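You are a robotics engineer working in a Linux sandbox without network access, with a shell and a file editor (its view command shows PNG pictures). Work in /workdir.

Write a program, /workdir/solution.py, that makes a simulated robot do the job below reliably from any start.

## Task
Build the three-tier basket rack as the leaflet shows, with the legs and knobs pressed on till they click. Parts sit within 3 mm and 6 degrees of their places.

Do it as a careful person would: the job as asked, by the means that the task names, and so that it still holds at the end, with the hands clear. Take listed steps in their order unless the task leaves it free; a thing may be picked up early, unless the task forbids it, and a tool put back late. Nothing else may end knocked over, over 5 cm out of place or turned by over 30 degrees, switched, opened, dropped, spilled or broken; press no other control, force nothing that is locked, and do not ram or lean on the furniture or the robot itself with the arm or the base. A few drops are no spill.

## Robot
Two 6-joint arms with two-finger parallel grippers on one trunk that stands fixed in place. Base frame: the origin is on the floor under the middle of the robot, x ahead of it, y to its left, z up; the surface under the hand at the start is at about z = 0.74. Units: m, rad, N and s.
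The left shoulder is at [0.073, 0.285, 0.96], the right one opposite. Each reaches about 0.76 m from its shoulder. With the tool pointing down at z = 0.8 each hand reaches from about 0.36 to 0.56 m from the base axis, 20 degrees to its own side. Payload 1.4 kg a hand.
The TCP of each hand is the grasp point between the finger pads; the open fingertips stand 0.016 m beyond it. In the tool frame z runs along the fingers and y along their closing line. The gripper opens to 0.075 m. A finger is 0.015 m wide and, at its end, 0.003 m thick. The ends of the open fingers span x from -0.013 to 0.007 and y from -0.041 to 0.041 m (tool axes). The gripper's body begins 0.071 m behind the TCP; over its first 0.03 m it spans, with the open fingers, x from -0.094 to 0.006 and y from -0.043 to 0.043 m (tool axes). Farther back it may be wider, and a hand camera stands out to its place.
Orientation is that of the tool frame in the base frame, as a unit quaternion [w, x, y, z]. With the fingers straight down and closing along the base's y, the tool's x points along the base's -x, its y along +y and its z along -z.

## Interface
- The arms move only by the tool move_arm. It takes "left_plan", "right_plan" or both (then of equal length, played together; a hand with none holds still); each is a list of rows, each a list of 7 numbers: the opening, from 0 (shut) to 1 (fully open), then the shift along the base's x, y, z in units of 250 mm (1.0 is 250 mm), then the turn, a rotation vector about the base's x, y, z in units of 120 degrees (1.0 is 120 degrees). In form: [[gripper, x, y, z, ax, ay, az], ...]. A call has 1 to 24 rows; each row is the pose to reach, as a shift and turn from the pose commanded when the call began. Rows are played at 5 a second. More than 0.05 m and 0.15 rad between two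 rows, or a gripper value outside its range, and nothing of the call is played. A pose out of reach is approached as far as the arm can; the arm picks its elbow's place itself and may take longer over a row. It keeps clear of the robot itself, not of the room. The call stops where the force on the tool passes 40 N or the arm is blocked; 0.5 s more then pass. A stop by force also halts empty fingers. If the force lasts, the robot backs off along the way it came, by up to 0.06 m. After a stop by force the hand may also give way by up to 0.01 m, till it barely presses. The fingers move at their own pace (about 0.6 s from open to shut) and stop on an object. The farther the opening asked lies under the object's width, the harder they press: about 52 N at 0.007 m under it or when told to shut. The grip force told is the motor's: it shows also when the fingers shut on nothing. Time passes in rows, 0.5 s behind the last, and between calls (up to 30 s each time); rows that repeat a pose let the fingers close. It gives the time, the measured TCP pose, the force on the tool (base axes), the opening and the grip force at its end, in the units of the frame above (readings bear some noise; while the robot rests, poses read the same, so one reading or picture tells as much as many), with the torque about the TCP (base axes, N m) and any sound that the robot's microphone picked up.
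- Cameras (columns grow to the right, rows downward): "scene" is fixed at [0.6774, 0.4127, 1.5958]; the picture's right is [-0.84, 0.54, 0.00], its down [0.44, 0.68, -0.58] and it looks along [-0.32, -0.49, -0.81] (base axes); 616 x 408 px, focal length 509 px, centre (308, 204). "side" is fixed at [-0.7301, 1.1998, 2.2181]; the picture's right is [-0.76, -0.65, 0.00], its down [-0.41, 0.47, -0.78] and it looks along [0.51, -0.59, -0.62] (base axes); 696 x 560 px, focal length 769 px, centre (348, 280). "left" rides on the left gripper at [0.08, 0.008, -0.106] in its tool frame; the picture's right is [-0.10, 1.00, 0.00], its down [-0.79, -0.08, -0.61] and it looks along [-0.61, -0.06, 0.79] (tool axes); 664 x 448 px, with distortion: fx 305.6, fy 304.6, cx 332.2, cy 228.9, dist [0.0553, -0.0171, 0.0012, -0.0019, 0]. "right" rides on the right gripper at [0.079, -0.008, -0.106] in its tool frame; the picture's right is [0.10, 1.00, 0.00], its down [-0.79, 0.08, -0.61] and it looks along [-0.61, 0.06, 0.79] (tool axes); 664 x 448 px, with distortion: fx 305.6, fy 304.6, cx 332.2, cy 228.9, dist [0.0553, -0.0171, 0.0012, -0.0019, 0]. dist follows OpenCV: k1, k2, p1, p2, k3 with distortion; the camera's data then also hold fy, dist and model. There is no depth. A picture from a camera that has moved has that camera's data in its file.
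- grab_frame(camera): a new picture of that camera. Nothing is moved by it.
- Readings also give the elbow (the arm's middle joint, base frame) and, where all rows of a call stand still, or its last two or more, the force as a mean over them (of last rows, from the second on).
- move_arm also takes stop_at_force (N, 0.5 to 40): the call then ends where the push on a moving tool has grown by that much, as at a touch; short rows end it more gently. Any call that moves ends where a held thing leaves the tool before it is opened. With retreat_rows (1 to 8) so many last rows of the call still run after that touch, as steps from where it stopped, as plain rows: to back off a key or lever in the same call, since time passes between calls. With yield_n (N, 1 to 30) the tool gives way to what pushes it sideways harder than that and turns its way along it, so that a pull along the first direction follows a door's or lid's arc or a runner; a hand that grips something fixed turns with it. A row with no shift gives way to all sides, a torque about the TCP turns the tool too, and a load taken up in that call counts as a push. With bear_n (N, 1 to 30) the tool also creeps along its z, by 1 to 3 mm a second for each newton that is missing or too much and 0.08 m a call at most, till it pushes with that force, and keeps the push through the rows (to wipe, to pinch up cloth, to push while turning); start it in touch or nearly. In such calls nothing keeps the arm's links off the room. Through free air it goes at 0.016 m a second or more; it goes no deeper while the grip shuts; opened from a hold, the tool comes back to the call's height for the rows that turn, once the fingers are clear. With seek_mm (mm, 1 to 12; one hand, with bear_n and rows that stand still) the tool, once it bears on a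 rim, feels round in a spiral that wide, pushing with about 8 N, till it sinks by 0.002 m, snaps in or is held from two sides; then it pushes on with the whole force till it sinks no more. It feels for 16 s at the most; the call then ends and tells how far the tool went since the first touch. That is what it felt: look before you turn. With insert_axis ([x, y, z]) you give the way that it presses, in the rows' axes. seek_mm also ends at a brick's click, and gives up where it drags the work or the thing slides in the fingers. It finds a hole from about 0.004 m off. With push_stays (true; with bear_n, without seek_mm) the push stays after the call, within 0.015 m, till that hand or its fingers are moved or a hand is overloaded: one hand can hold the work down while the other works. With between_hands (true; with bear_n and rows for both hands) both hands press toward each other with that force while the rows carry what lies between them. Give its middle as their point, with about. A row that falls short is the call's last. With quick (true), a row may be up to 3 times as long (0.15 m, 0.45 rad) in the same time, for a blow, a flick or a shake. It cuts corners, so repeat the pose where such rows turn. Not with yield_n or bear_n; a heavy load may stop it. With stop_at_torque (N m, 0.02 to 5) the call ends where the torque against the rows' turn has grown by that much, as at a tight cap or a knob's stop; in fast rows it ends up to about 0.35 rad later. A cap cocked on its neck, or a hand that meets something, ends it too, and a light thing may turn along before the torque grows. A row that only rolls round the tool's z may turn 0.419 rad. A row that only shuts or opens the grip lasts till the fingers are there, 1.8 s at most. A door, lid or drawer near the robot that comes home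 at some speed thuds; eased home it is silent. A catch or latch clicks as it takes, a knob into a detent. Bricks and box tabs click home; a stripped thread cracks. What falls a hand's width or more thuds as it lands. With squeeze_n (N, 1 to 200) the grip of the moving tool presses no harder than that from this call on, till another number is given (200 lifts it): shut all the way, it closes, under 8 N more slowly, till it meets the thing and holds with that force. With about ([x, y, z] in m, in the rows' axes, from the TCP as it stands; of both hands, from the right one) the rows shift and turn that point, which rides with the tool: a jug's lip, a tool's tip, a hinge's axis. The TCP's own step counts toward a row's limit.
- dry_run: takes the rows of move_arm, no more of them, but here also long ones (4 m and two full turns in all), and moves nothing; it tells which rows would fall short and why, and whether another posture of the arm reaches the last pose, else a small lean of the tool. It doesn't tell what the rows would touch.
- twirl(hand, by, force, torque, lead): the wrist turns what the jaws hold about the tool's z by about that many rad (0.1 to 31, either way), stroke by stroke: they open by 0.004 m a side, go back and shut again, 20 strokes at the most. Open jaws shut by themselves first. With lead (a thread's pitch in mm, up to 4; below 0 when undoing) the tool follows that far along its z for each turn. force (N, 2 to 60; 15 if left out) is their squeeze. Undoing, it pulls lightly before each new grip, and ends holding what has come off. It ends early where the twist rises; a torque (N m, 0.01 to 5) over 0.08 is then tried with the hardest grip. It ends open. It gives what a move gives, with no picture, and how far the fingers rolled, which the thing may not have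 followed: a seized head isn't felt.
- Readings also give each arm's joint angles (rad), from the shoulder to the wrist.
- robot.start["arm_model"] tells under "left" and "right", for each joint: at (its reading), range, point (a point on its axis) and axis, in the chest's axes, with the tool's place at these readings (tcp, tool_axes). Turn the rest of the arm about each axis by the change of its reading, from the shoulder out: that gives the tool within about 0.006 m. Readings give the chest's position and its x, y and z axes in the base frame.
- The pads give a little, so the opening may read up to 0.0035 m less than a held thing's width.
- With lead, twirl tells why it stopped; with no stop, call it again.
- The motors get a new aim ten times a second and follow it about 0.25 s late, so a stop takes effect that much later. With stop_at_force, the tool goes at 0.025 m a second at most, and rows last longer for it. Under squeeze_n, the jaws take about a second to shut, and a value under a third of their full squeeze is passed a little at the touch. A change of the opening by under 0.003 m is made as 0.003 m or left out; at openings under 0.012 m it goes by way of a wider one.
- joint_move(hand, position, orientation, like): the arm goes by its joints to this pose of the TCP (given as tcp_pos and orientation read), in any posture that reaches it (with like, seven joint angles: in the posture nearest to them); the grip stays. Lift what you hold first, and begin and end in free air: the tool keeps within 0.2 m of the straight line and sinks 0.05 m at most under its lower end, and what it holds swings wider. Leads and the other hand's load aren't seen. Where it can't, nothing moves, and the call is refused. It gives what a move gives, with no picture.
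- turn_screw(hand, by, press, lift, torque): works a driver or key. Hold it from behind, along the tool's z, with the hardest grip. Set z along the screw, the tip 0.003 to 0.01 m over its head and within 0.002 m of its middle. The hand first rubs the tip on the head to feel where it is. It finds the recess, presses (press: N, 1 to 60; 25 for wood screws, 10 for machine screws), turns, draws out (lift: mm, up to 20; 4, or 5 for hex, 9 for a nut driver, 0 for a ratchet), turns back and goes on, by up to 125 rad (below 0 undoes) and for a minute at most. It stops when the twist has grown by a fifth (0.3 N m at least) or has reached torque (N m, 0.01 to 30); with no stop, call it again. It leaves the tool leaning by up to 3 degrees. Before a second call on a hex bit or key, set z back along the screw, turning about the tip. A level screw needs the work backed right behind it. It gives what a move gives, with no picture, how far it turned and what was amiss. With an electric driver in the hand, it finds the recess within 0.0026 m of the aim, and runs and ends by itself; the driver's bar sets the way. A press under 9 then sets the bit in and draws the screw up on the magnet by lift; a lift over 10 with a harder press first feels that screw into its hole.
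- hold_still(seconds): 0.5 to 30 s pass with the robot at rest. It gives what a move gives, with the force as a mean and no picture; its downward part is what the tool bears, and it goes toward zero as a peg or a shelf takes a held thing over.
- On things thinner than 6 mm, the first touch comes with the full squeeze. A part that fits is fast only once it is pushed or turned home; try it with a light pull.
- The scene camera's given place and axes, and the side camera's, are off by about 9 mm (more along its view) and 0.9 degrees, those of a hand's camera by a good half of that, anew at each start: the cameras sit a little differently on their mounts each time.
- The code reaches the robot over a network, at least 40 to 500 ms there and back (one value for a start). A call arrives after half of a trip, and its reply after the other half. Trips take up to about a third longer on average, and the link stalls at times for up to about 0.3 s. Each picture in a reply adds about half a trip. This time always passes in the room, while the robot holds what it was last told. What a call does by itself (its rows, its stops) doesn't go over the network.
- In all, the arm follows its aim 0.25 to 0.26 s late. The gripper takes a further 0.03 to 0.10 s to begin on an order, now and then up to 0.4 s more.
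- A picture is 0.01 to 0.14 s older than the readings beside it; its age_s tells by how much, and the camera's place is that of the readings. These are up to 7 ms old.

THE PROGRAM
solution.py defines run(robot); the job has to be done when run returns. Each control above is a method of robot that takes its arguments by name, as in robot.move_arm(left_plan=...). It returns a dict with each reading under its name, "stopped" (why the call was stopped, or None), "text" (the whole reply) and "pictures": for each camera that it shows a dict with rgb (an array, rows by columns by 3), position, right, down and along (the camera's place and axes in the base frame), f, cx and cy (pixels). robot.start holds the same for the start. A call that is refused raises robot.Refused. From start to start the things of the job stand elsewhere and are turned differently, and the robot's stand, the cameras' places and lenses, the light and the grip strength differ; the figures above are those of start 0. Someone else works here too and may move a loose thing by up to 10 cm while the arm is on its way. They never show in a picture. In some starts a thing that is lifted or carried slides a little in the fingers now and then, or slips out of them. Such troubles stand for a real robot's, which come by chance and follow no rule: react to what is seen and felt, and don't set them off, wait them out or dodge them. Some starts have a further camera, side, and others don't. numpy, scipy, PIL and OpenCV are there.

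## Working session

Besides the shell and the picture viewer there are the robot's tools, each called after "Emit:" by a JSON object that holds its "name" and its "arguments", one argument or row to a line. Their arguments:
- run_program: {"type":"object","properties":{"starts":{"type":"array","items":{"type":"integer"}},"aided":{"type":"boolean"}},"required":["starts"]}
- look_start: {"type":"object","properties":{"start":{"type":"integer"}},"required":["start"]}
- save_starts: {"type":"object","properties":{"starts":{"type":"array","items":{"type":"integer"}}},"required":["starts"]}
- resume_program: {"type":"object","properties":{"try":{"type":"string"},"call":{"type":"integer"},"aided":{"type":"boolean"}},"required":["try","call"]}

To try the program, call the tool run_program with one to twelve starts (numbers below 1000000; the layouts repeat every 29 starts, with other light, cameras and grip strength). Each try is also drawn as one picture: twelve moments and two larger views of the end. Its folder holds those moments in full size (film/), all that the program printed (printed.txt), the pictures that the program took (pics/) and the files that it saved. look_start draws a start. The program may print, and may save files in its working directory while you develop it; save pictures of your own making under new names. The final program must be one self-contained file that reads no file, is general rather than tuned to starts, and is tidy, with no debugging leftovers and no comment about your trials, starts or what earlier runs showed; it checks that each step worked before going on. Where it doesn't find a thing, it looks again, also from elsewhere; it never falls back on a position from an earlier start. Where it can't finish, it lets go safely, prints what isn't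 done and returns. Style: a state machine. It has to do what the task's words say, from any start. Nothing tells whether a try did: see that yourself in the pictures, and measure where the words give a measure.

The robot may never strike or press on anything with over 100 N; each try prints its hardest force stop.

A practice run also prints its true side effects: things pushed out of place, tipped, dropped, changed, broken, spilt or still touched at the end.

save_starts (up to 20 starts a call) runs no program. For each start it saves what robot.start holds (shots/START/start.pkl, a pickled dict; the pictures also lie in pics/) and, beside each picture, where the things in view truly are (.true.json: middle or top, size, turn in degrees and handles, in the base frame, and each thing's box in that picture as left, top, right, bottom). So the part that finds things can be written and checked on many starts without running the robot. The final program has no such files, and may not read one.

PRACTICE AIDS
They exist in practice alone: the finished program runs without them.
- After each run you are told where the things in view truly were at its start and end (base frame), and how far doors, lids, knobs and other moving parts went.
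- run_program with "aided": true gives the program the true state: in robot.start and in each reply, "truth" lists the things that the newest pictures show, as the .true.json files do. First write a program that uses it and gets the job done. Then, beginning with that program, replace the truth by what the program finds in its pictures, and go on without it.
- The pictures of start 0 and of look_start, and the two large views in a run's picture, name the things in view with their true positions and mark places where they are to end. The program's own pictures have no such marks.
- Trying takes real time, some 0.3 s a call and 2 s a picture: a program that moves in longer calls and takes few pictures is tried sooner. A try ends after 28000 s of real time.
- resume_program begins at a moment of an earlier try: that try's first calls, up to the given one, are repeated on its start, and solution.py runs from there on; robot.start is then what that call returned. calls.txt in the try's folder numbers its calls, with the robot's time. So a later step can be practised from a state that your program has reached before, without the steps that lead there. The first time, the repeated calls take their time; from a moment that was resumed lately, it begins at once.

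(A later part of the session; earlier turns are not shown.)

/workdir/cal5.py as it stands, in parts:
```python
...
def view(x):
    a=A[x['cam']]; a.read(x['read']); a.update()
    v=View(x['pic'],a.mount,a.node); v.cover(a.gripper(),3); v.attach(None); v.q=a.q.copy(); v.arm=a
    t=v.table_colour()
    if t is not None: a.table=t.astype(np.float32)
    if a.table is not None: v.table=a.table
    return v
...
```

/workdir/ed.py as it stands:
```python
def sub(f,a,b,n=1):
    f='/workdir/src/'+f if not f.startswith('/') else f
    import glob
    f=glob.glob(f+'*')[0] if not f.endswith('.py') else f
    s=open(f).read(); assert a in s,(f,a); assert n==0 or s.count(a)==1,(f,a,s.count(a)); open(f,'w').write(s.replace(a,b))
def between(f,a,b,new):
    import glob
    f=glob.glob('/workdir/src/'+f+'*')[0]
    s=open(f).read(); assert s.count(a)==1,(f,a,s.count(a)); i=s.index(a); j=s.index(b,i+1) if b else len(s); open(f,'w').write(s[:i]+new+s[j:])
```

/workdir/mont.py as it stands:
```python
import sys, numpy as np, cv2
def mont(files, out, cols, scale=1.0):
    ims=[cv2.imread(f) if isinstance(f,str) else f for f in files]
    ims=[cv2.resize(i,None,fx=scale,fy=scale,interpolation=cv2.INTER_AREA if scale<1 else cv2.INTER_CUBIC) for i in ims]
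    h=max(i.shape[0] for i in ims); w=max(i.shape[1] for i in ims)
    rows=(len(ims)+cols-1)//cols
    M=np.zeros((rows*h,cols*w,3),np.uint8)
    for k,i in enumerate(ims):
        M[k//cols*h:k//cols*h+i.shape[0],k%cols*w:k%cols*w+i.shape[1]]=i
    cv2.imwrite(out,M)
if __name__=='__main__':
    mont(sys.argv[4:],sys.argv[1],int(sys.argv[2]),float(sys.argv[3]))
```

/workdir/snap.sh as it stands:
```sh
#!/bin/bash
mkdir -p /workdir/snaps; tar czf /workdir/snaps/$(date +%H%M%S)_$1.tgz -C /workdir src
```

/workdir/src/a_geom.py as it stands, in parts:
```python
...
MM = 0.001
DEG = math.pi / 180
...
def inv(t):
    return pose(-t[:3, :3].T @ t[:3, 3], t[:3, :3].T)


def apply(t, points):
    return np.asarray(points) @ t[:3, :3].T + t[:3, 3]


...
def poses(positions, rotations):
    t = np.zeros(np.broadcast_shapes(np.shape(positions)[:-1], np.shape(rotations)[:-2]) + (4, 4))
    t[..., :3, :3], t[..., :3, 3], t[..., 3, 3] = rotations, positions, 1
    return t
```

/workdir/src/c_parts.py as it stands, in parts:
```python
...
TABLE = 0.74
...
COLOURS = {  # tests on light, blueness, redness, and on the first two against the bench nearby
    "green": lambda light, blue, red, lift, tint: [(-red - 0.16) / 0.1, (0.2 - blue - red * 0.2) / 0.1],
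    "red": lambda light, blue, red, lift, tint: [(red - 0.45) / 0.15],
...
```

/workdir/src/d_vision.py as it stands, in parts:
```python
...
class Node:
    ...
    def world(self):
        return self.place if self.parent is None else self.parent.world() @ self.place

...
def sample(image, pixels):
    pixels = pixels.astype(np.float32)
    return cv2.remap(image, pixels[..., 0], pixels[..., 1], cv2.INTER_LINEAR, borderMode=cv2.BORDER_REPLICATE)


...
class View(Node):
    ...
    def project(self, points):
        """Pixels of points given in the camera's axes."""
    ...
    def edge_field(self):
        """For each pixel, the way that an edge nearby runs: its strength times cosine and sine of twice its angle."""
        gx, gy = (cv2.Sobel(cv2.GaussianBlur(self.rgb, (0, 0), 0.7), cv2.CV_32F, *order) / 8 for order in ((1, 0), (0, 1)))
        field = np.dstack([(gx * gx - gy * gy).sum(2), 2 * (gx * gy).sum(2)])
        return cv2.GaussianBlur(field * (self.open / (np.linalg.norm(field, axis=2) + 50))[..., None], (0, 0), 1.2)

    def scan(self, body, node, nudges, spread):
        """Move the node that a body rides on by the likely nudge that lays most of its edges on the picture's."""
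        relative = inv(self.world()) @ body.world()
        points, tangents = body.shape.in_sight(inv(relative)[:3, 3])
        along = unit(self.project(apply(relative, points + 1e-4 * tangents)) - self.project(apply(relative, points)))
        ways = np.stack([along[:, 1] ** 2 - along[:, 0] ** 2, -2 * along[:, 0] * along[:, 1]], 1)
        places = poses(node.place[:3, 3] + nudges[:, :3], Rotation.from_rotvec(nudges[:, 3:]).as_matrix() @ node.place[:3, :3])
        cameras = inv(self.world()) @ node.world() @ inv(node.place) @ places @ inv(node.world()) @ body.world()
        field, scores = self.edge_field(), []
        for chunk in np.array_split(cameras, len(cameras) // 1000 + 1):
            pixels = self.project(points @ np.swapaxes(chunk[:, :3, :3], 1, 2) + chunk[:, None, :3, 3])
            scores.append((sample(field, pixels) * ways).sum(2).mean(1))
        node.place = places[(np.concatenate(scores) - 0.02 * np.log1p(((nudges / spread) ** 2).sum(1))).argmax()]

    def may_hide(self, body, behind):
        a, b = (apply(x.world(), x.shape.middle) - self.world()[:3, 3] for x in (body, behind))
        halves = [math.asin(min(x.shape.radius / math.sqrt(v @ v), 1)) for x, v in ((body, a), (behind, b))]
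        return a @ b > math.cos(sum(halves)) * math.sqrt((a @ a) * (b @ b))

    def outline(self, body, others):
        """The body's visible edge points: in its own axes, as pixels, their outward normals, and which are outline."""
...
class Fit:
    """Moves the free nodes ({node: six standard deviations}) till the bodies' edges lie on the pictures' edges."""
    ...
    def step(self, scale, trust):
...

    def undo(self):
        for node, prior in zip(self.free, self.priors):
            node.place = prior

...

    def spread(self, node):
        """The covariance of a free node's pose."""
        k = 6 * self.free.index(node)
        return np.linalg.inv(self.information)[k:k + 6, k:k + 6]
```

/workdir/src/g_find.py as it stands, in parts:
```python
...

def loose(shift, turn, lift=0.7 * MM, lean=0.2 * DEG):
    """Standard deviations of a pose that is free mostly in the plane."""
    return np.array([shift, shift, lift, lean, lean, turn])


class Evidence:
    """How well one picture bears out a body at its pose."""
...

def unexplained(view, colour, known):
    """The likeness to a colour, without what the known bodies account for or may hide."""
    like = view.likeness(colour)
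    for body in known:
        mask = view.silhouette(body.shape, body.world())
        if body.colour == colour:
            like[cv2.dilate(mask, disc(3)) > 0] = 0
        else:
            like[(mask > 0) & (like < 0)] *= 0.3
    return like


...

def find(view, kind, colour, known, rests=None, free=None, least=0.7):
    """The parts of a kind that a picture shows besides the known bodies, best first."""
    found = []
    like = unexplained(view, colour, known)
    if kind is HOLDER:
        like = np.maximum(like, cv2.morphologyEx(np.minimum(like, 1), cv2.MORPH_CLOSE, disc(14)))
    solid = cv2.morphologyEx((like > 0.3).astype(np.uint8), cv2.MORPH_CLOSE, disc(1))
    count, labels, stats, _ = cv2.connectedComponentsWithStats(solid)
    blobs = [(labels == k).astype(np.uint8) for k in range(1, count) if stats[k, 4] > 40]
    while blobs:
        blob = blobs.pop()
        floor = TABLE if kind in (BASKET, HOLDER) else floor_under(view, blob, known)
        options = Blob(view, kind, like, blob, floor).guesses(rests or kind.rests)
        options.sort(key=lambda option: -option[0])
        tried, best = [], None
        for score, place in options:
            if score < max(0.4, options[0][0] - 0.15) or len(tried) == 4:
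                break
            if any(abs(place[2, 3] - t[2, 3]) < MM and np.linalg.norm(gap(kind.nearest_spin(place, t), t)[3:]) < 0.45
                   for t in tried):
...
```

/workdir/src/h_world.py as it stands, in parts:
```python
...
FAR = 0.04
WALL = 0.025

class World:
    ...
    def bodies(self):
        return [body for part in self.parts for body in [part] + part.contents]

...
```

```bash
cd /workdir && cat src/m_job.py src/z_dev.py; cat lg.sh dv.py ed.py
```

```text
# ---------------------------------------------------------------- choosing what to do

def footprint_gap(place, points):
    """How far, seen from above, the nearest of the points lies outside a basket at this pose."""
    outside = np.abs(apply(inv(place), points)[:, :2]) - BASKET.shape.high[:2]
    return np.linalg.norm(np.maximum(outside, 0), axis=1).min()


def floor_points(kind):
    """Points that fill a kind of part as seen from above."""
    xs, ys = (np.linspace(low, high, int((high - low) / 0.02) + 2) for low, high in zip(kind.shape.low[:2], kind.shape.high[:2]))
    return np.vstack([kind.skin, [(x, y, kind.shape.middle[2]) for x in xs for y in ys]])


class Foreman:
    """Chooses the site, the next part and the way to move it."""

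    def __init__(self, world, planner, scout):
        self.world, self.planner, self.scout = world, planner, scout
        self.steps = leaflet()
        self.site = self.steps[0][0]
        self.dislikes = {}
        self.area = None

    def open_seats(self):
        return [seat for step in self.steps for seat in step if not seat.part]

    def next_seat(self):
        """The open seat of the first open step that is farthest from the robot."""
        step = next((step for step in self.steps if any(not seat.part for seat in step)), [])
        return max((seat for seat in step if not seat.part), key=lambda seat: seat.world()[0, 3], default=None)

    def supply(self, seat):
        return [part for part in self.scout.of(seat.kind, seat.colour) if not part.built and part.trust() >= SURE]

    def loose_parts(self):
        return [part for part in self.world.parts if not part.built and part.kind is not HOLDER and part.colour != "green"]

    def choose_site(self):
        """Where both arms can reach all of the rack, with little in the way."""
        green = self.supply(self.site)[0]
        others = [(part, apply(part.world(), floor_points(part.kind))) for part in self.world.parts if part is not green]

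        def cost(place):
            x, y = place[:2, 3]
            total = ((x - 0.435) / 0.04) ** 4 + ((y + 0.02) / 0.07) ** 4 + (wrap(yaw_of(place) - 90 * DEG, math.pi) / (14 * DEG)) ** 2
            for part, points in others:
                room = footprint_gap(place, points)
                if part.kind is HOLDER:
                    total += max(0.1 - room, 0) * 40 + 100 * (room < 0.03)
                else:
                    total += (6 if part.kind is BASKET else 1) * (room < 0.015) + 0.4 * (room < 0.035)
            points = apply(place, floor_points(BASKET))
            return total + 30 * (~self.world.bare(points)).mean() + 2000 * max(self.world.near + 0.018 - points[:, 0].min(), 0)

        options = [flat_pose(x, y, TABLE, yaw * DEG) for x in np.arange(0.39, 0.505, 0.01) for y in np.arange(-0.12, 0.08, 0.015)
                   for yaw in (80, 90, 100)]
        self.site.place = min(options, key=cost)
        if self.area is None:
            kit = np.vstack([points for _, points in others] + [apply(place, BASKET.skin) for place in (green.place, self.site.place)])
            self.area = ConvexHull(kit[:, :2]).equations

    def takes(self, part, place=None):
        place = part.world() if place is None else place
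        stances = [stance for arm in self.world.arms
                   for stance in self.planner.stances(arm, part.kind.grasps, place @ part.kind.spins, lift_of(part), [part])]
        for stance in stances:
            stance.at = part
            stance.cost += self.dislikes.get((part, stance.arm, stance.grasp), 0)
        return sorted(stances, key=lambda stance: stance.cost)

    def puts(self, seat, skip, takes=None):
        """The stances at a seat; with takes, only those with their grasps."""
        stances = []
        for arm in self.world.arms:
            grasps = seat.kind.grasps if takes is None else list(dict.fromkeys(t.grasp for t in takes if t.arm is arm))
            if grasps:
                stances += self.planner.stances(arm, grasps, seat.world() @ seat.kind.spins, seat.rise, skip, bool(seat.parent),
                                                PRESSES[1] * seat.clicks)
        for stance in stances:
            stance.at = seat
            stance.cost += self.dislikes.get((seat, stance.arm, stance.grasp), 0)
        return sorted(stances, key=lambda stance: stance.cost)

    def foresee(self, part):
        """Have the planner see the rack as it will be when the last such part is needed; returns that step's seats."""
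        seats = self.open_seats()
        last = max(k for k, seat in enumerate(seats) if (seat.kind, seat.colour) == (part.kind, part.colour))
        self.world.ghosts = [seat.ghost for seat in seats[:last]]
        return next(step for step in self.steps if seats[last] in step)

    def in_the_way(self):
        """The parts that lie on the site, or that no hand could get at once the rack stands."""
        found, everything = [], self.world.parts
        for part in self.loose_parts():
            if footprint_gap(self.site.world(), apply(part.world(), floor_points(part.kind))) < 0.012:
                found.append(part)
                continue
            self.foresee(part)
            self.world.parts = [other for other in everything if other.kind is HOLDER]
            takes = self.takes(part)
            self.world.ghosts = []
            if (not takes or takes[0].cost > 2.5) and any(take.cost < (takes[0].cost - 0.5 if takes else 9) for take in self.takes(part)):
                found.append(part)
            self.world.parts = everything
        return found

    def bring(self, seat, takes):
        """The best plan that takes a part to a seat."""
        skip = list({take.at for take in takes if take.at is take.arm.held} | set(self.supply(seat) if seat is self.site else []))
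        return self.planner.connect(seat.kind, takes, self.puts(seat, skip), skip)

    def spots(self, part, rest):
        """Free places for a part on the bench, among the kit, with their costs; the best first."""
        count = 700
        places = poses(RANDOM.uniform([0.26, -0.5, TABLE], [0.62, 0.45, TABLE], (count, 3)),
                       turns(RANDOM.uniform(0, 2 * math.pi, count), 2)) @ rest
        points = floor_points(part.kind) @ np.swapaxes(places[:, :3, :3], 1, 2) + places[:, None, :3, 3]
        points[..., 2] = TABLE + 0.012
        ok = self.world.bare(points).all(1) & (points[..., 0].min(1) > self.world.near + 0.025)
        others = np.vstack([apply(other.world(), floor_points(other.kind))[:, :2]
                            for other in self.world.standing() if other is not part])
        spots = []
        for place, own in zip(places[ok], points[ok]):
            room = min(cdist(own[:, :2], others).min() - 0.008, self.world.foreign(own).min() - 0.01)
            off_site = footprint_gap(self.site.world(), own)
            outside = (own[:, :2] @ self.area[:, :2].T + self.area[:, 2]).max()
            reach = min(np.linalg.norm((place[:3, 3] - arm.foot)[:2]) for arm in self.world.arms)
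            if room > 0.008 and off_site > 0.03:
                spots.append((0.02 / min(room, 0.04) + 0.05 / min(off_site, 0.1) + 2 * off_site + 25 * max(outside, 0)
                              + ((reach - 0.36) / 0.2) ** 2 + 10 * (~self.world.clean(own)).mean() ** 0.5, place))
        return sorted(spots, key=lambda spot: spot[0])

    def set_aside(self, part, takes):
        """A plan that lays a part on a free spot from which it can later be taken to its seat."""
        kind, best, least = part.kind, None, np.inf
        later = [put for seat in self.foresee(part) for put in self.puts(seat, [part, seat.ghost] + self.supply(self.site))]
        ghosts, self.world.ghosts = self.world.ghosts, []
        rest = kind.rests[0]
        for count, (cost, place) in enumerate(self.spots(part, rest)):
            if count > 40 or cost + (4.0 if count < 12 else 6.0) > least:
                break
            plan = self.planner.connect(kind, takes, self.puts(Seat(kind, part.colour, place), [part], takes), [part], False)
            if plan and cost + plan.cost < least:
                self.world.ghosts = ghosts
                again = self.takes(part, place)
                self.world.ghosts = []
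                then = self.planner.connect(kind, again, later, [part], False)
                cost += plan.cost + (then.cost if then else again[0].cost + 5 if again else np.inf)
                if cost < least:
                    best, least = plan, cost
        log("aside", kind.name, least)
        return best

    def plan(self):
        """The next move of a part, or None."""
        seat = self.next_seat()
        blocking = self.in_the_way() if seat is self.site else []
        log("blocking", [p.kind.name for p in blocking])
        for part, takes in sorted(((part, self.takes(part)) for part in blocking), key=lambda pair: pair[1][0].cost if pair[1] else 99):
            plan = takes and self.set_aside(part, takes)
            if plan:
                return plan
        takes = sorted((take for part in self.supply(seat) for take in self.takes(part)), key=lambda take: take.cost)
        return self.bring(seat, takes) if takes else None


# ---------------------------------------------------------------- the state machine

class Job:
    """Each state is a method that returns the next state."""

    def __init__(self, robot):
        self.rig = Rig(robot)
        self.world = World(self.rig.arms)
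        planner = Planner(self.world)
        self.mover = Mover(self.rig, planner)
        self.scout = Scout(self.rig, self.world, self.mover)
        self.hands = Hands(self.rig, self.world, planner, self.mover, self.scout)
        self.foreman = Foreman(self.world, planner, self.scout)
        self.plan = None
        self.searches = self.troubles = 0

    def run(self, state):
        while state:
            checkpoint(self, state)
            try:
                state = state()
            except Trouble as trouble:
                print(trouble)
                state = self.recover

    def survey(self):
        self.scout.survey()
        return self.search

    def search(self):
        log("missing", [(k.name, c) for k, c in self.scout.missing()])
        if self.scout.missing() and self.searches < 12:
            self.searches += 1
            self.scout.search()
            return self.search
        if not self.foreman.site.part:
            self.foreman.choose_site()
            log("site", self.foreman.site.place[:2, 3], yaw_of(self.foreman.site.place) / DEG)
        return self.decide

    def decide(self):
        if not self.foreman.open_seats():
            return self.finish
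        self.plan = self.foreman.plan()
        if not self.plan:
            return self.give_up
        describe(self.plan)
        return self.take

    def take(self):
        self.hands.take(self.plan.take)
        return self.hand_over if self.plan.give else self.put

    def hand_over(self):
        self.hands.hand_over(self.plan.give, self.plan.receive)
        return self.put

    def put(self):
        seat, part = self.plan.put.at, self.plan.take.at
        if seat.parent:
            self.hands.mate(self.plan.put)
            self.hands.check(self.plan.put.arm, part, seat)
        else:
            self.hands.lay(self.plan.put)
            if seat is self.foreman.site:
                seat.place = part.place
        if seat.parent or seat is self.foreman.site:
            seat.part, part.built, part.parent, part.place = part, True, seat, np.eye(4)
        return self.decide

    def recover(self):
        self.troubles += 1
        if any(arm.held for arm in self.rig.arms) or self.troubles > 5:
            return self.give_up
        return self.search

    def finish(self):
        for arm in self.rig.arms:
            self.mover.park(arm)

    def give_up(self):
        print("not done:", ", ".join(f"{seat.colour} {seat.kind.name}" for seat in self.foreman.open_seats()))


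def run(robot):
    job = Job(robot)
    job.run(job.survey)


# ---------------------------------------------------------------- DEV
import pickle, gzip, os, time, sys, traceback, glob
np.set_printoptions(precision=2, suppress=True, linewidth=170)
S6 = np.array([1e3] * 3 + [57.3] * 3)
DEV = dict(calls=0, t0=time.time(), log=None, replies=[], simt=0.0, shown=0)


def log(*a):
    line = f"[{DEV['calls']} {DEV['simt']:.0f}s {time.process_time():.0f}c] " + " ".join(str(x) for x in a)
    if DEV["log"]:
        DEV["log"].write(line + "\n"); DEV["log"].flush()
    else:
        print(line)


def describe(plan):
    def one(s):
        return f"{s.arm.side[0]} c{s.cost:.1f} at{s.tool[:3,3]*1e3//1} tilt{math.degrees(math.acos(-s.tool[2,2])):.0f}"
    g = plan.take.grasp
    log("PLAN", plan.take.at.colour, plan.take.at.kind.name, one(plan.take), "->", "pass " + one(plan.give) + " " + one(plan.receive) + " ->" if plan.give else "",
        "SEAT" if plan.put.at.parent else "spot", one(plan.put), "grasp", g.tool[:3, 3] * 1e3 // 1, g.tool[:3, 2])


def drawn(v, bodies, s=1.5, others=()):
    im = cv2.resize(v.rgb[..., ::-1].astype(np.uint8), None, fx=s, fy=s, interpolation=cv2.INTER_CUBIC)
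    for b in bodies:
        P, u, n, o = v.outline(b, list(bodies) + list(others))
        for p, k in zip(u, o):
            cv2.circle(im, (int(((p[0] + .5) * s - .5) * 16), int(((p[1] + .5) * s - .5) * 16)), 11, (255, 0, 255) if k else (255, 255, 0), -1, cv2.LINE_AA, 4)
    return im


def show(view, bodies, others=()):
    if DEV.get("dir"):
        DEV["shown"] += 1
        cv2.imwrite(f"{DEV['dir']}/v{DEV['calls']:04d}_{DEV['shown']}.jpg", drawn(view, bodies, 1.5, others))


def constants():
    out = {"TRUNK": TRUNK, "PALM": PALM}
    for k in (BASKET, DIVIDER, LEG, KNOB, CUP, HOLDER):
        out["K" + k.name] = k; out["S" + k.name] = k.shape
    return out


class Saver(pickle.Pickler):
    def persistent_id(self, obj):
        if isinstance(obj, Recorder): return "robot"
        if isinstance(obj, type) and obj.__module__ == Node.__module__: return "T" + obj.__name__
        if isinstance(obj, Grasp):
            for k in (BASKET, DIVIDER, LEG, KNOB, CUP):
                if any(obj is g for g in k.grasps): return ("G", k.name, obj.tool.tobytes(), obj.width)
        if isinstance(obj, (Kind, Shape)):
            return next(n for n, c in constants().items() if c is obj)
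        return None


class Loader(pickle.Unpickler):
    def persistent_load(self, pid):
        if pid == "robot": return self.robot
        if isinstance(pid, tuple):
            tool = np.frombuffer(pid[2]).reshape(4, 4).copy()
            return next((g for g in constants()["K" + pid[1]].grasps if np.allclose(g.tool, tool, atol=1e-6)), Grasp(tool, pid[3], 0))
        if pid[0] == "T" and pid != "TRUNK": return globals()[pid[1:]]
        return constants()[pid]


def checkpoint(job, state):
    log("STATE", state.__name__)
    if DEV.get("dir"):
        field, job.world.field = job.world.field, None
        pairs, job.mover.planner.pairs = job.mover.planner.pairs, {}
        with gzip.open(f"{DEV['dir']}/s{DEV['calls']:04d}_{state.__name__}.pk", "wb", 1) as f:
            Saver(f).dump((job, state.__name__, RANDOM.bit_generator.state, DEV["calls"]))
        job.world.field, job.mover.planner.pairs = field, pairs


def restore(path, robot):
    loader = Loader(gzip.open(path)); loader.robot = robot
    job, name, RANDOM.bit_generator.state, DEV["calls"] = loader.load()
    return job, getattr(job, name)


class Recorder:
    def __init__(self, robot):
        self.robot, self.start = robot, robot.start
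        self.Refused = getattr(robot, "Refused", Exception)

    def __getattr__(self, name):
        def call(**kw):
            DEV["calls"] += 1
            reply = getattr(self.robot, name)(**kw)
            DEV["simt"] = reply.get("time", DEV["simt"])
            if DEV.get("dir"):
                with open(f"{DEV['dir']}/replies.pk", "ab") as f:
                    light = dict(reply, pictures={c: dict(p, rgb=cv2.imencode(".png", p["rgb"], [cv2.IMWRITE_PNG_COMPRESSION, 1])[1]) for c, p in (reply.get("pictures") or {}).items()})
                    pickle.dump((DEV["calls"], name, kw, light), f)
            if name != "grab_frame":
                odd = [l for l in reply["text"].split("\n") if l.strip() and not l.startswith(("left_", "right_", "time", "chest", "left ", "right "))]
                if odd: log("  TEXT", " | ".join(odd)[:400])
            return reply
        return call


def run(robot):
    os.makedirs("dev", exist_ok=True)
    DEV["dir"] = "dev"; DEV["log"] = open("log.txt", "w")
    rec = Recorder(robot)
    pickle.dump(robot.start, open("dev/start.pk", "wb"))
    global print
    say = print
    print = lambda *a: (log("PRINT", *a), say(*a))
    try:
        if RESUME:
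            job, state = restore(RESUME, rec)
            state = getattr(job, RESUME_STATE) if RESUME_STATE else state
        else:
            job = Job(rec); state = job.survey
        job.run(state)
    except SystemExit:
        pass
    except Exception:
        log(traceback.format_exc()); say(traceback.format_exc()[-600:])
    say("calls", DEV["calls"], "sim", DEV["simt"], "cpu", round(time.process_time()), "real", round(time.time() - DEV["t0"]))
#!/bin/bash
# lg.sh RUN [from-call] [to-call]
awk -v a=${2:-0} -v b=${3:-99999} '{n=substr($1,2)+0} n>=a && n<=b' runs/$1*/log.txt | grep -v "  sag \|STATE \|blocking \[\]" | sed 's/array//g; s/  */ /g; s/\[ /[/g; s/ [0-9]*c\]/]/' | cut -c1-${W:-190}
import pickle,glob,time,os,sys
for f in sorted(glob.glob('/workdir/src/[a-w]_*.py'))+['/workdir/src/z_dev.py']: exec(compile(open(f).read(),f,'exec'))
sys.path.insert(0,'/workdir')
from mont import mont
def rundir(r): return glob.glob(f'/workdir/runs/{r}*')[0]
def replies(r):
    out={}
    with open(rundir(r)+'/dev/replies.pk','rb') as f:
        while True:
            try: n,name,kw,rep=pickle.load(f)
            except EOFError: return out
            out[n]=(name,kw,rep)
class Replay:
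    def __init__(s,r):
        s.rep=replies(r); s.start=pickle.load(open(rundir(r)+'/dev/start.pk','rb')); s.Refused=Exception
    def __getattr__(s,name):
        def call(**kw):
            if DEV['calls'] not in s.rep: raise SystemExit('replay over')
            n,k,rep=s.rep[DEV['calls']]
            if n!=name or (name=='grab_frame' and k!=kw): raise SystemExit(f'replay diverged at {DEV["calls"]}: {n} vs {name}')
            return dict(rep,pictures={c:dict(p,rgb=cv2.imdecode(p['rgb'],1)) for c,p in rep['pictures'].items()})
        return call
def load(r,call,name='*'):
    os.makedirs('/workdir/tmp/d',exist_ok=True)
    f=sorted(glob.glob(rundir(r)+f'/dev/s{call:04d}_{name}.pk'),key=os.path.getmtime)[0]
    return restore(f,Recorder(Replay(r)))
def scatter(pts,xr,yr,title='',size=(330,230)):
    im=np.full((size[1],size[0],3),255,np.uint8); P=lambda x,y:(int((x-xr[0])/(xr[1]-xr[0])*size[0]),int((yr[1]-y)/(yr[1]-yr[0])*size[1]))
    for y in np.linspace(*yr,7)[1:-1]: cv2.line(im,P(xr[0],y),P(xr[1],y),(225,225,225),1); cv2.putText(im,f'{y:.3g}',P(xr[0],y),0,.35,(0,0,0),1)
    for x in np.linspace(*xr,5)[1:-1]: cv2.putText(im,f'{x:.2g}',(P(x,0)[0],size[1]-3),0,.35,(0,0,0),1)
    C=dict(r=(0,0,255),b=(255,0,0),g=(0,160,0),y=(0,200,220),k=(0,0,0))
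    for x,y,c,m in pts: cv2.drawMarker(im,P(x,y),C[c],cv2.MARKER_DIAMOND if m else cv2.MARKER_TILTED_CROSS,6,1)
    cv2.putText(im,title,(40,12),0,.4,(0,0,0),1); cv2.rectangle(im,(0,0),(size[0]-1,size[1]-1),(0,0,0),1); return im
def sub(f,a,b,n=1):
    f='/workdir/src/'+f if not f.startswith('/') else f
    import glob
    f=glob.glob(f+'*')[0] if not f.endswith('.py') else f
    s=open(f).read(); assert a in s,(f,a); assert n==0 or s.count(a)==1,(f,a,s.count(a)); open(f,'w').write(s.replace(a,b))
def between(f,a,b,new):
    import glob
    f=glob.glob('/workdir/src/'+f+'*')[0]
    s=open(f).read(); assert s.count(a)==1,(f,a,s.count(a)); i=s.index(a); j=s.index(b,i+1) if b else len(s); open(f,'w').write(s[:i]+new+s[j:])
```

View /workdir/start0/pics/000_scene.png

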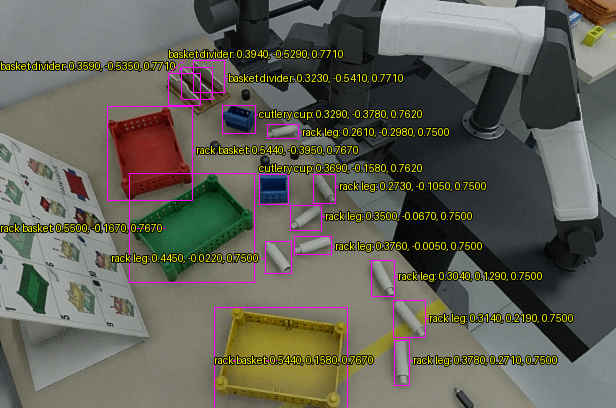

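```bash
cd /workdir && ./snap.sh ctx_start >/dev/null; ls runs | tail -22; ./lg.sh 014_start0 185 260
```

```text
004_start4
005_start13
005_start20
005_start4
005_start7
006_start7
007_start0
008_start0
009_start0
010_start0
011_start0
011_start17
011_start20
011_start24
012_start0
013_start0
014_start0
014_start11
014_start17
014_start3
015_start17
016_start17
[187 470s] rack shown 0.31 score 0.88 edges 0.79 [([-0.24, -0.32, -0.18, -0.01, 0.02, -0.02]), ([0.96, 1.28, 0. , -0. , 0. , -0.04])]
[187 470s] CHECK leg shown 0.97 score 0.52 edges 0.84 [-0.22 0.54 -0.04 0.45 0.31 0. ]
[187 470s] PLAN yellow basket l c0.5 at[472. 221. 772.] tilt10 -> SEAT l c0.4 at[440. 78. 873.] tilt10 grasp [93. 2. 32.] [0. -0.17 -0.98]
[190 478s] focus basket shown 0.78 score 0.89
[190 478s] restance [1.71 2.28 0. -0. -0. 0.12]
[191 483s] at grasp [0.85 -1.37 2.31 -0.05 -0.22 -0.11]
[192 484s] closed 2.4 3.0
[195 491s] peek [78, 79, 326, 105, 138, 725, 639, 395]
[197 496s] held basket shown 0.56 score 0.92 edges 0.95 [2.04 0.11 13.58 -0.64 -0.87 -0.01]
[197 496s] rack shown 0.22 score -0.01 edges 0.05 [([-0.26, 0.05, -0.07, 0.01, 0.03, -0. ]), ([1.06, -0.21, 0. , 0. , 0. , -0.33])]
[197 496s] rack shown 0.22 score -0.01 edges 0.04 [([-0.26, 0.05, -0.06, 0.01, 0.03, -0. ]), ([1.02, -0.2 , 0. , 0. , 0. , -0.28])]
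[197 496s] PRINT the green basket isn't where it was
[197 496s] PRINT not done: yellow basket, white divider, white leg, white leg, white leg, white leg, red basket, white divider, black knob, black knob, black knob, black knob, blue cup, blue
```

```bash
cd /workdir && cat > /tmp/e1.py <<'EOF'
from ed import *
sub('c_','''[(-red - 0.16) / 0.1, (0.2 - blue - red * 0.2) / 0.1],''','''[(0.15 * np.clip(light + 0.6, 0, 0.4) - red - 0.16) / 0.1,
                                                   (0.2 - blue - red * 0.2) / 0.1],''')
between('d_','    def scan(self, body, node, nudges, spread):','    def may_hide','''    def scan(self, bodies, others, node, nudges, spread):
        """Move the node that the bodies ride on by the likely nudge that lays most of their edges on the picture's."""
        outlines = [self.outline(body, others) for body in bodies]
        points = np.vstack([apply(inv(node.world()) @ body.world(), o[0]) for body, o in zip(bodies, outlines)])
        every = len(points) // 400 + 1
        points, (nx, ny) = points[::every], np.vstack([o[2] for o in outlines])[::every].T
        if len(points):
            places = poses(node.place[:3, 3] + nudges[:, :3], Rotation.from_rotvec(nudges[:, 3:]).as_matrix() @ node.place[:3, :3])
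            cameras = inv(self.world()) @ node.world() @ inv(node.place) @ places
            field, ways, scores = self.edge_field(), np.stack([nx * nx - ny * ny, 2 * nx * ny], 1), []
            for chunk in np.array_split(cameras, len(cameras) // 1000 + 1):
                pixels = self.project(points @ np.swapaxes(chunk[:, :3, :3], 1, 2) + chunk[:, None, :3, 3])
                scores.append((sample(field, pixels) * ways).sum(2).mean(1))
            node.place = places[(np.concatenate(scores) - 0.02 * np.log1p(((nudges / spread) ** 2).sum(1))).argmax()]

''')
between('d_','    def undo(self):','    def spread(self','')
sub('g_','''def unexplained(view''','''def lattice(*steps):
    """Nudges on a grid, given by (largest, step) in mm or degrees for each of the six axes, or 0 for none."""
    ticks = [np.arange(-step[0], step[0] + 0.01, step[1]) if step else [0.0] for step in steps]
    return np.stack(np.meshgrid(*ticks), -1).reshape(-1, 6) * ([MM] * 3 + [DEG] * 3)


def locate(view, bodies, free, others, searches):
    """Fit the bodies in several ways from the same start, and keep the fit that bears the first of them out best. A
    search is a reach in pixels, or a lattice of nudges to be tried on the first free node."""
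    nodes, best = list(free), None
    priors = [node.place for node in nodes]
    for search in searches:
        spreads, reach = dict(free), search
        if not np.isscalar(search):
            spreads[nodes[0]], reach = np.maximum(free[nodes[0]], search.max(0) / 3), 3
            view.scan(bodies, others, nodes[0], search, spreads[nodes[0]])
        Fit([view], spreads, bodies, others, reach)
        seen = Evidence(view, bodies[0], others)
        if not best or seen.edges > best[0].edges + 0.04:
            best = seen, [node.place for node in nodes]
        for node, prior in zip(nodes, priors):
            node.place = prior
        if best[0].edges > 0.76:
            break
    for node, place in zip(nodes, best[1] if best[0].edges > MADE_OUT else priors):
        node.place = place
    return best[0]


def unexplained(view''')
sub('g_','''

def loose(shift''','''MADE_OUT = 0.55


def loose(shift''')
sub('g_','def find(view, kind, colour, known, rests=None, free=None, least=0.7):','def find(view, kind, colour, known, rests=None, free=None, least=0.7, level=TABLE):')
sub('g_','floor = TABLE if kind in','floor = level if kind in')
sub('h_','WALL = 0.025','WALL = 0.015')
EOF
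python3 /tmp/e1.py; grep -n "support\|undo" src/*.py; cat plan29.py | head -70
```

```text
src/l_hands.py:155:            fit.undo()
exec(open('dv.py').read())
import json
ims=[]
for s in range(29):
    im=np.full((330,400,3),255,np.uint8)
    P=lambda x,y:(int(200-y*300),int(310-(x-.0)*300+40))
    cv2.line(im,P(.2,-.7),P(.2,.7),(0,0,0),1)
    for y in(.3,-.3): cv2.circle(im,P(.06,y),int(.6*300),(220,220,220),1)
    seen={}
    for f in sorted(glob.glob(f'shots/{s}/pics/*.true.json')):
        d=json.load(open(f)); d=d['things'] if isinstance(d,dict) and 'things' in d else d
        for t in d:
            seen[json.dumps([t.get('name'),t.get('middle') or t.get('centre')])]=t
    if s==0: print(list(seen.values())[0])
    for t in seen.values():
        c=t.get('middle') or t.get('centre'); sz=t['size']; yaw=t.get('yaw',t.get('turn',0))
        col={'rack basket':(0,150,0),'rack leg':(90,90,90),'cutlery cup':(255,0,0),'basket divider':(0,128,255)}.get(t['name'],(0,0,255))
        L=(sz[2],sz[0]) if t['name']=='rack leg' and sz[2]>sz[0] else sz[:2]
        R=rot(EZ*yaw*DEG)[:2,:2]
        cv2.polylines(im,[np.array([P(*(np.array(c[:2])+R@[i*L[0]/2,j*L[1]/2])) for i,j in((1,1),(1,-1),(-1,-1),(-1,1))])],True,col,1)
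    cv2.rectangle(im,P(.43-.071,-.02-.101),P(.43+.071,-.02+.101),(255,0,255),1)
    cv2.putText(im,str(s),(5,110),0,.6,(0,0,0),1); ims.append(im[85:310,10:390])
mont(ims,'tmp/plan29.png',5,1)
```

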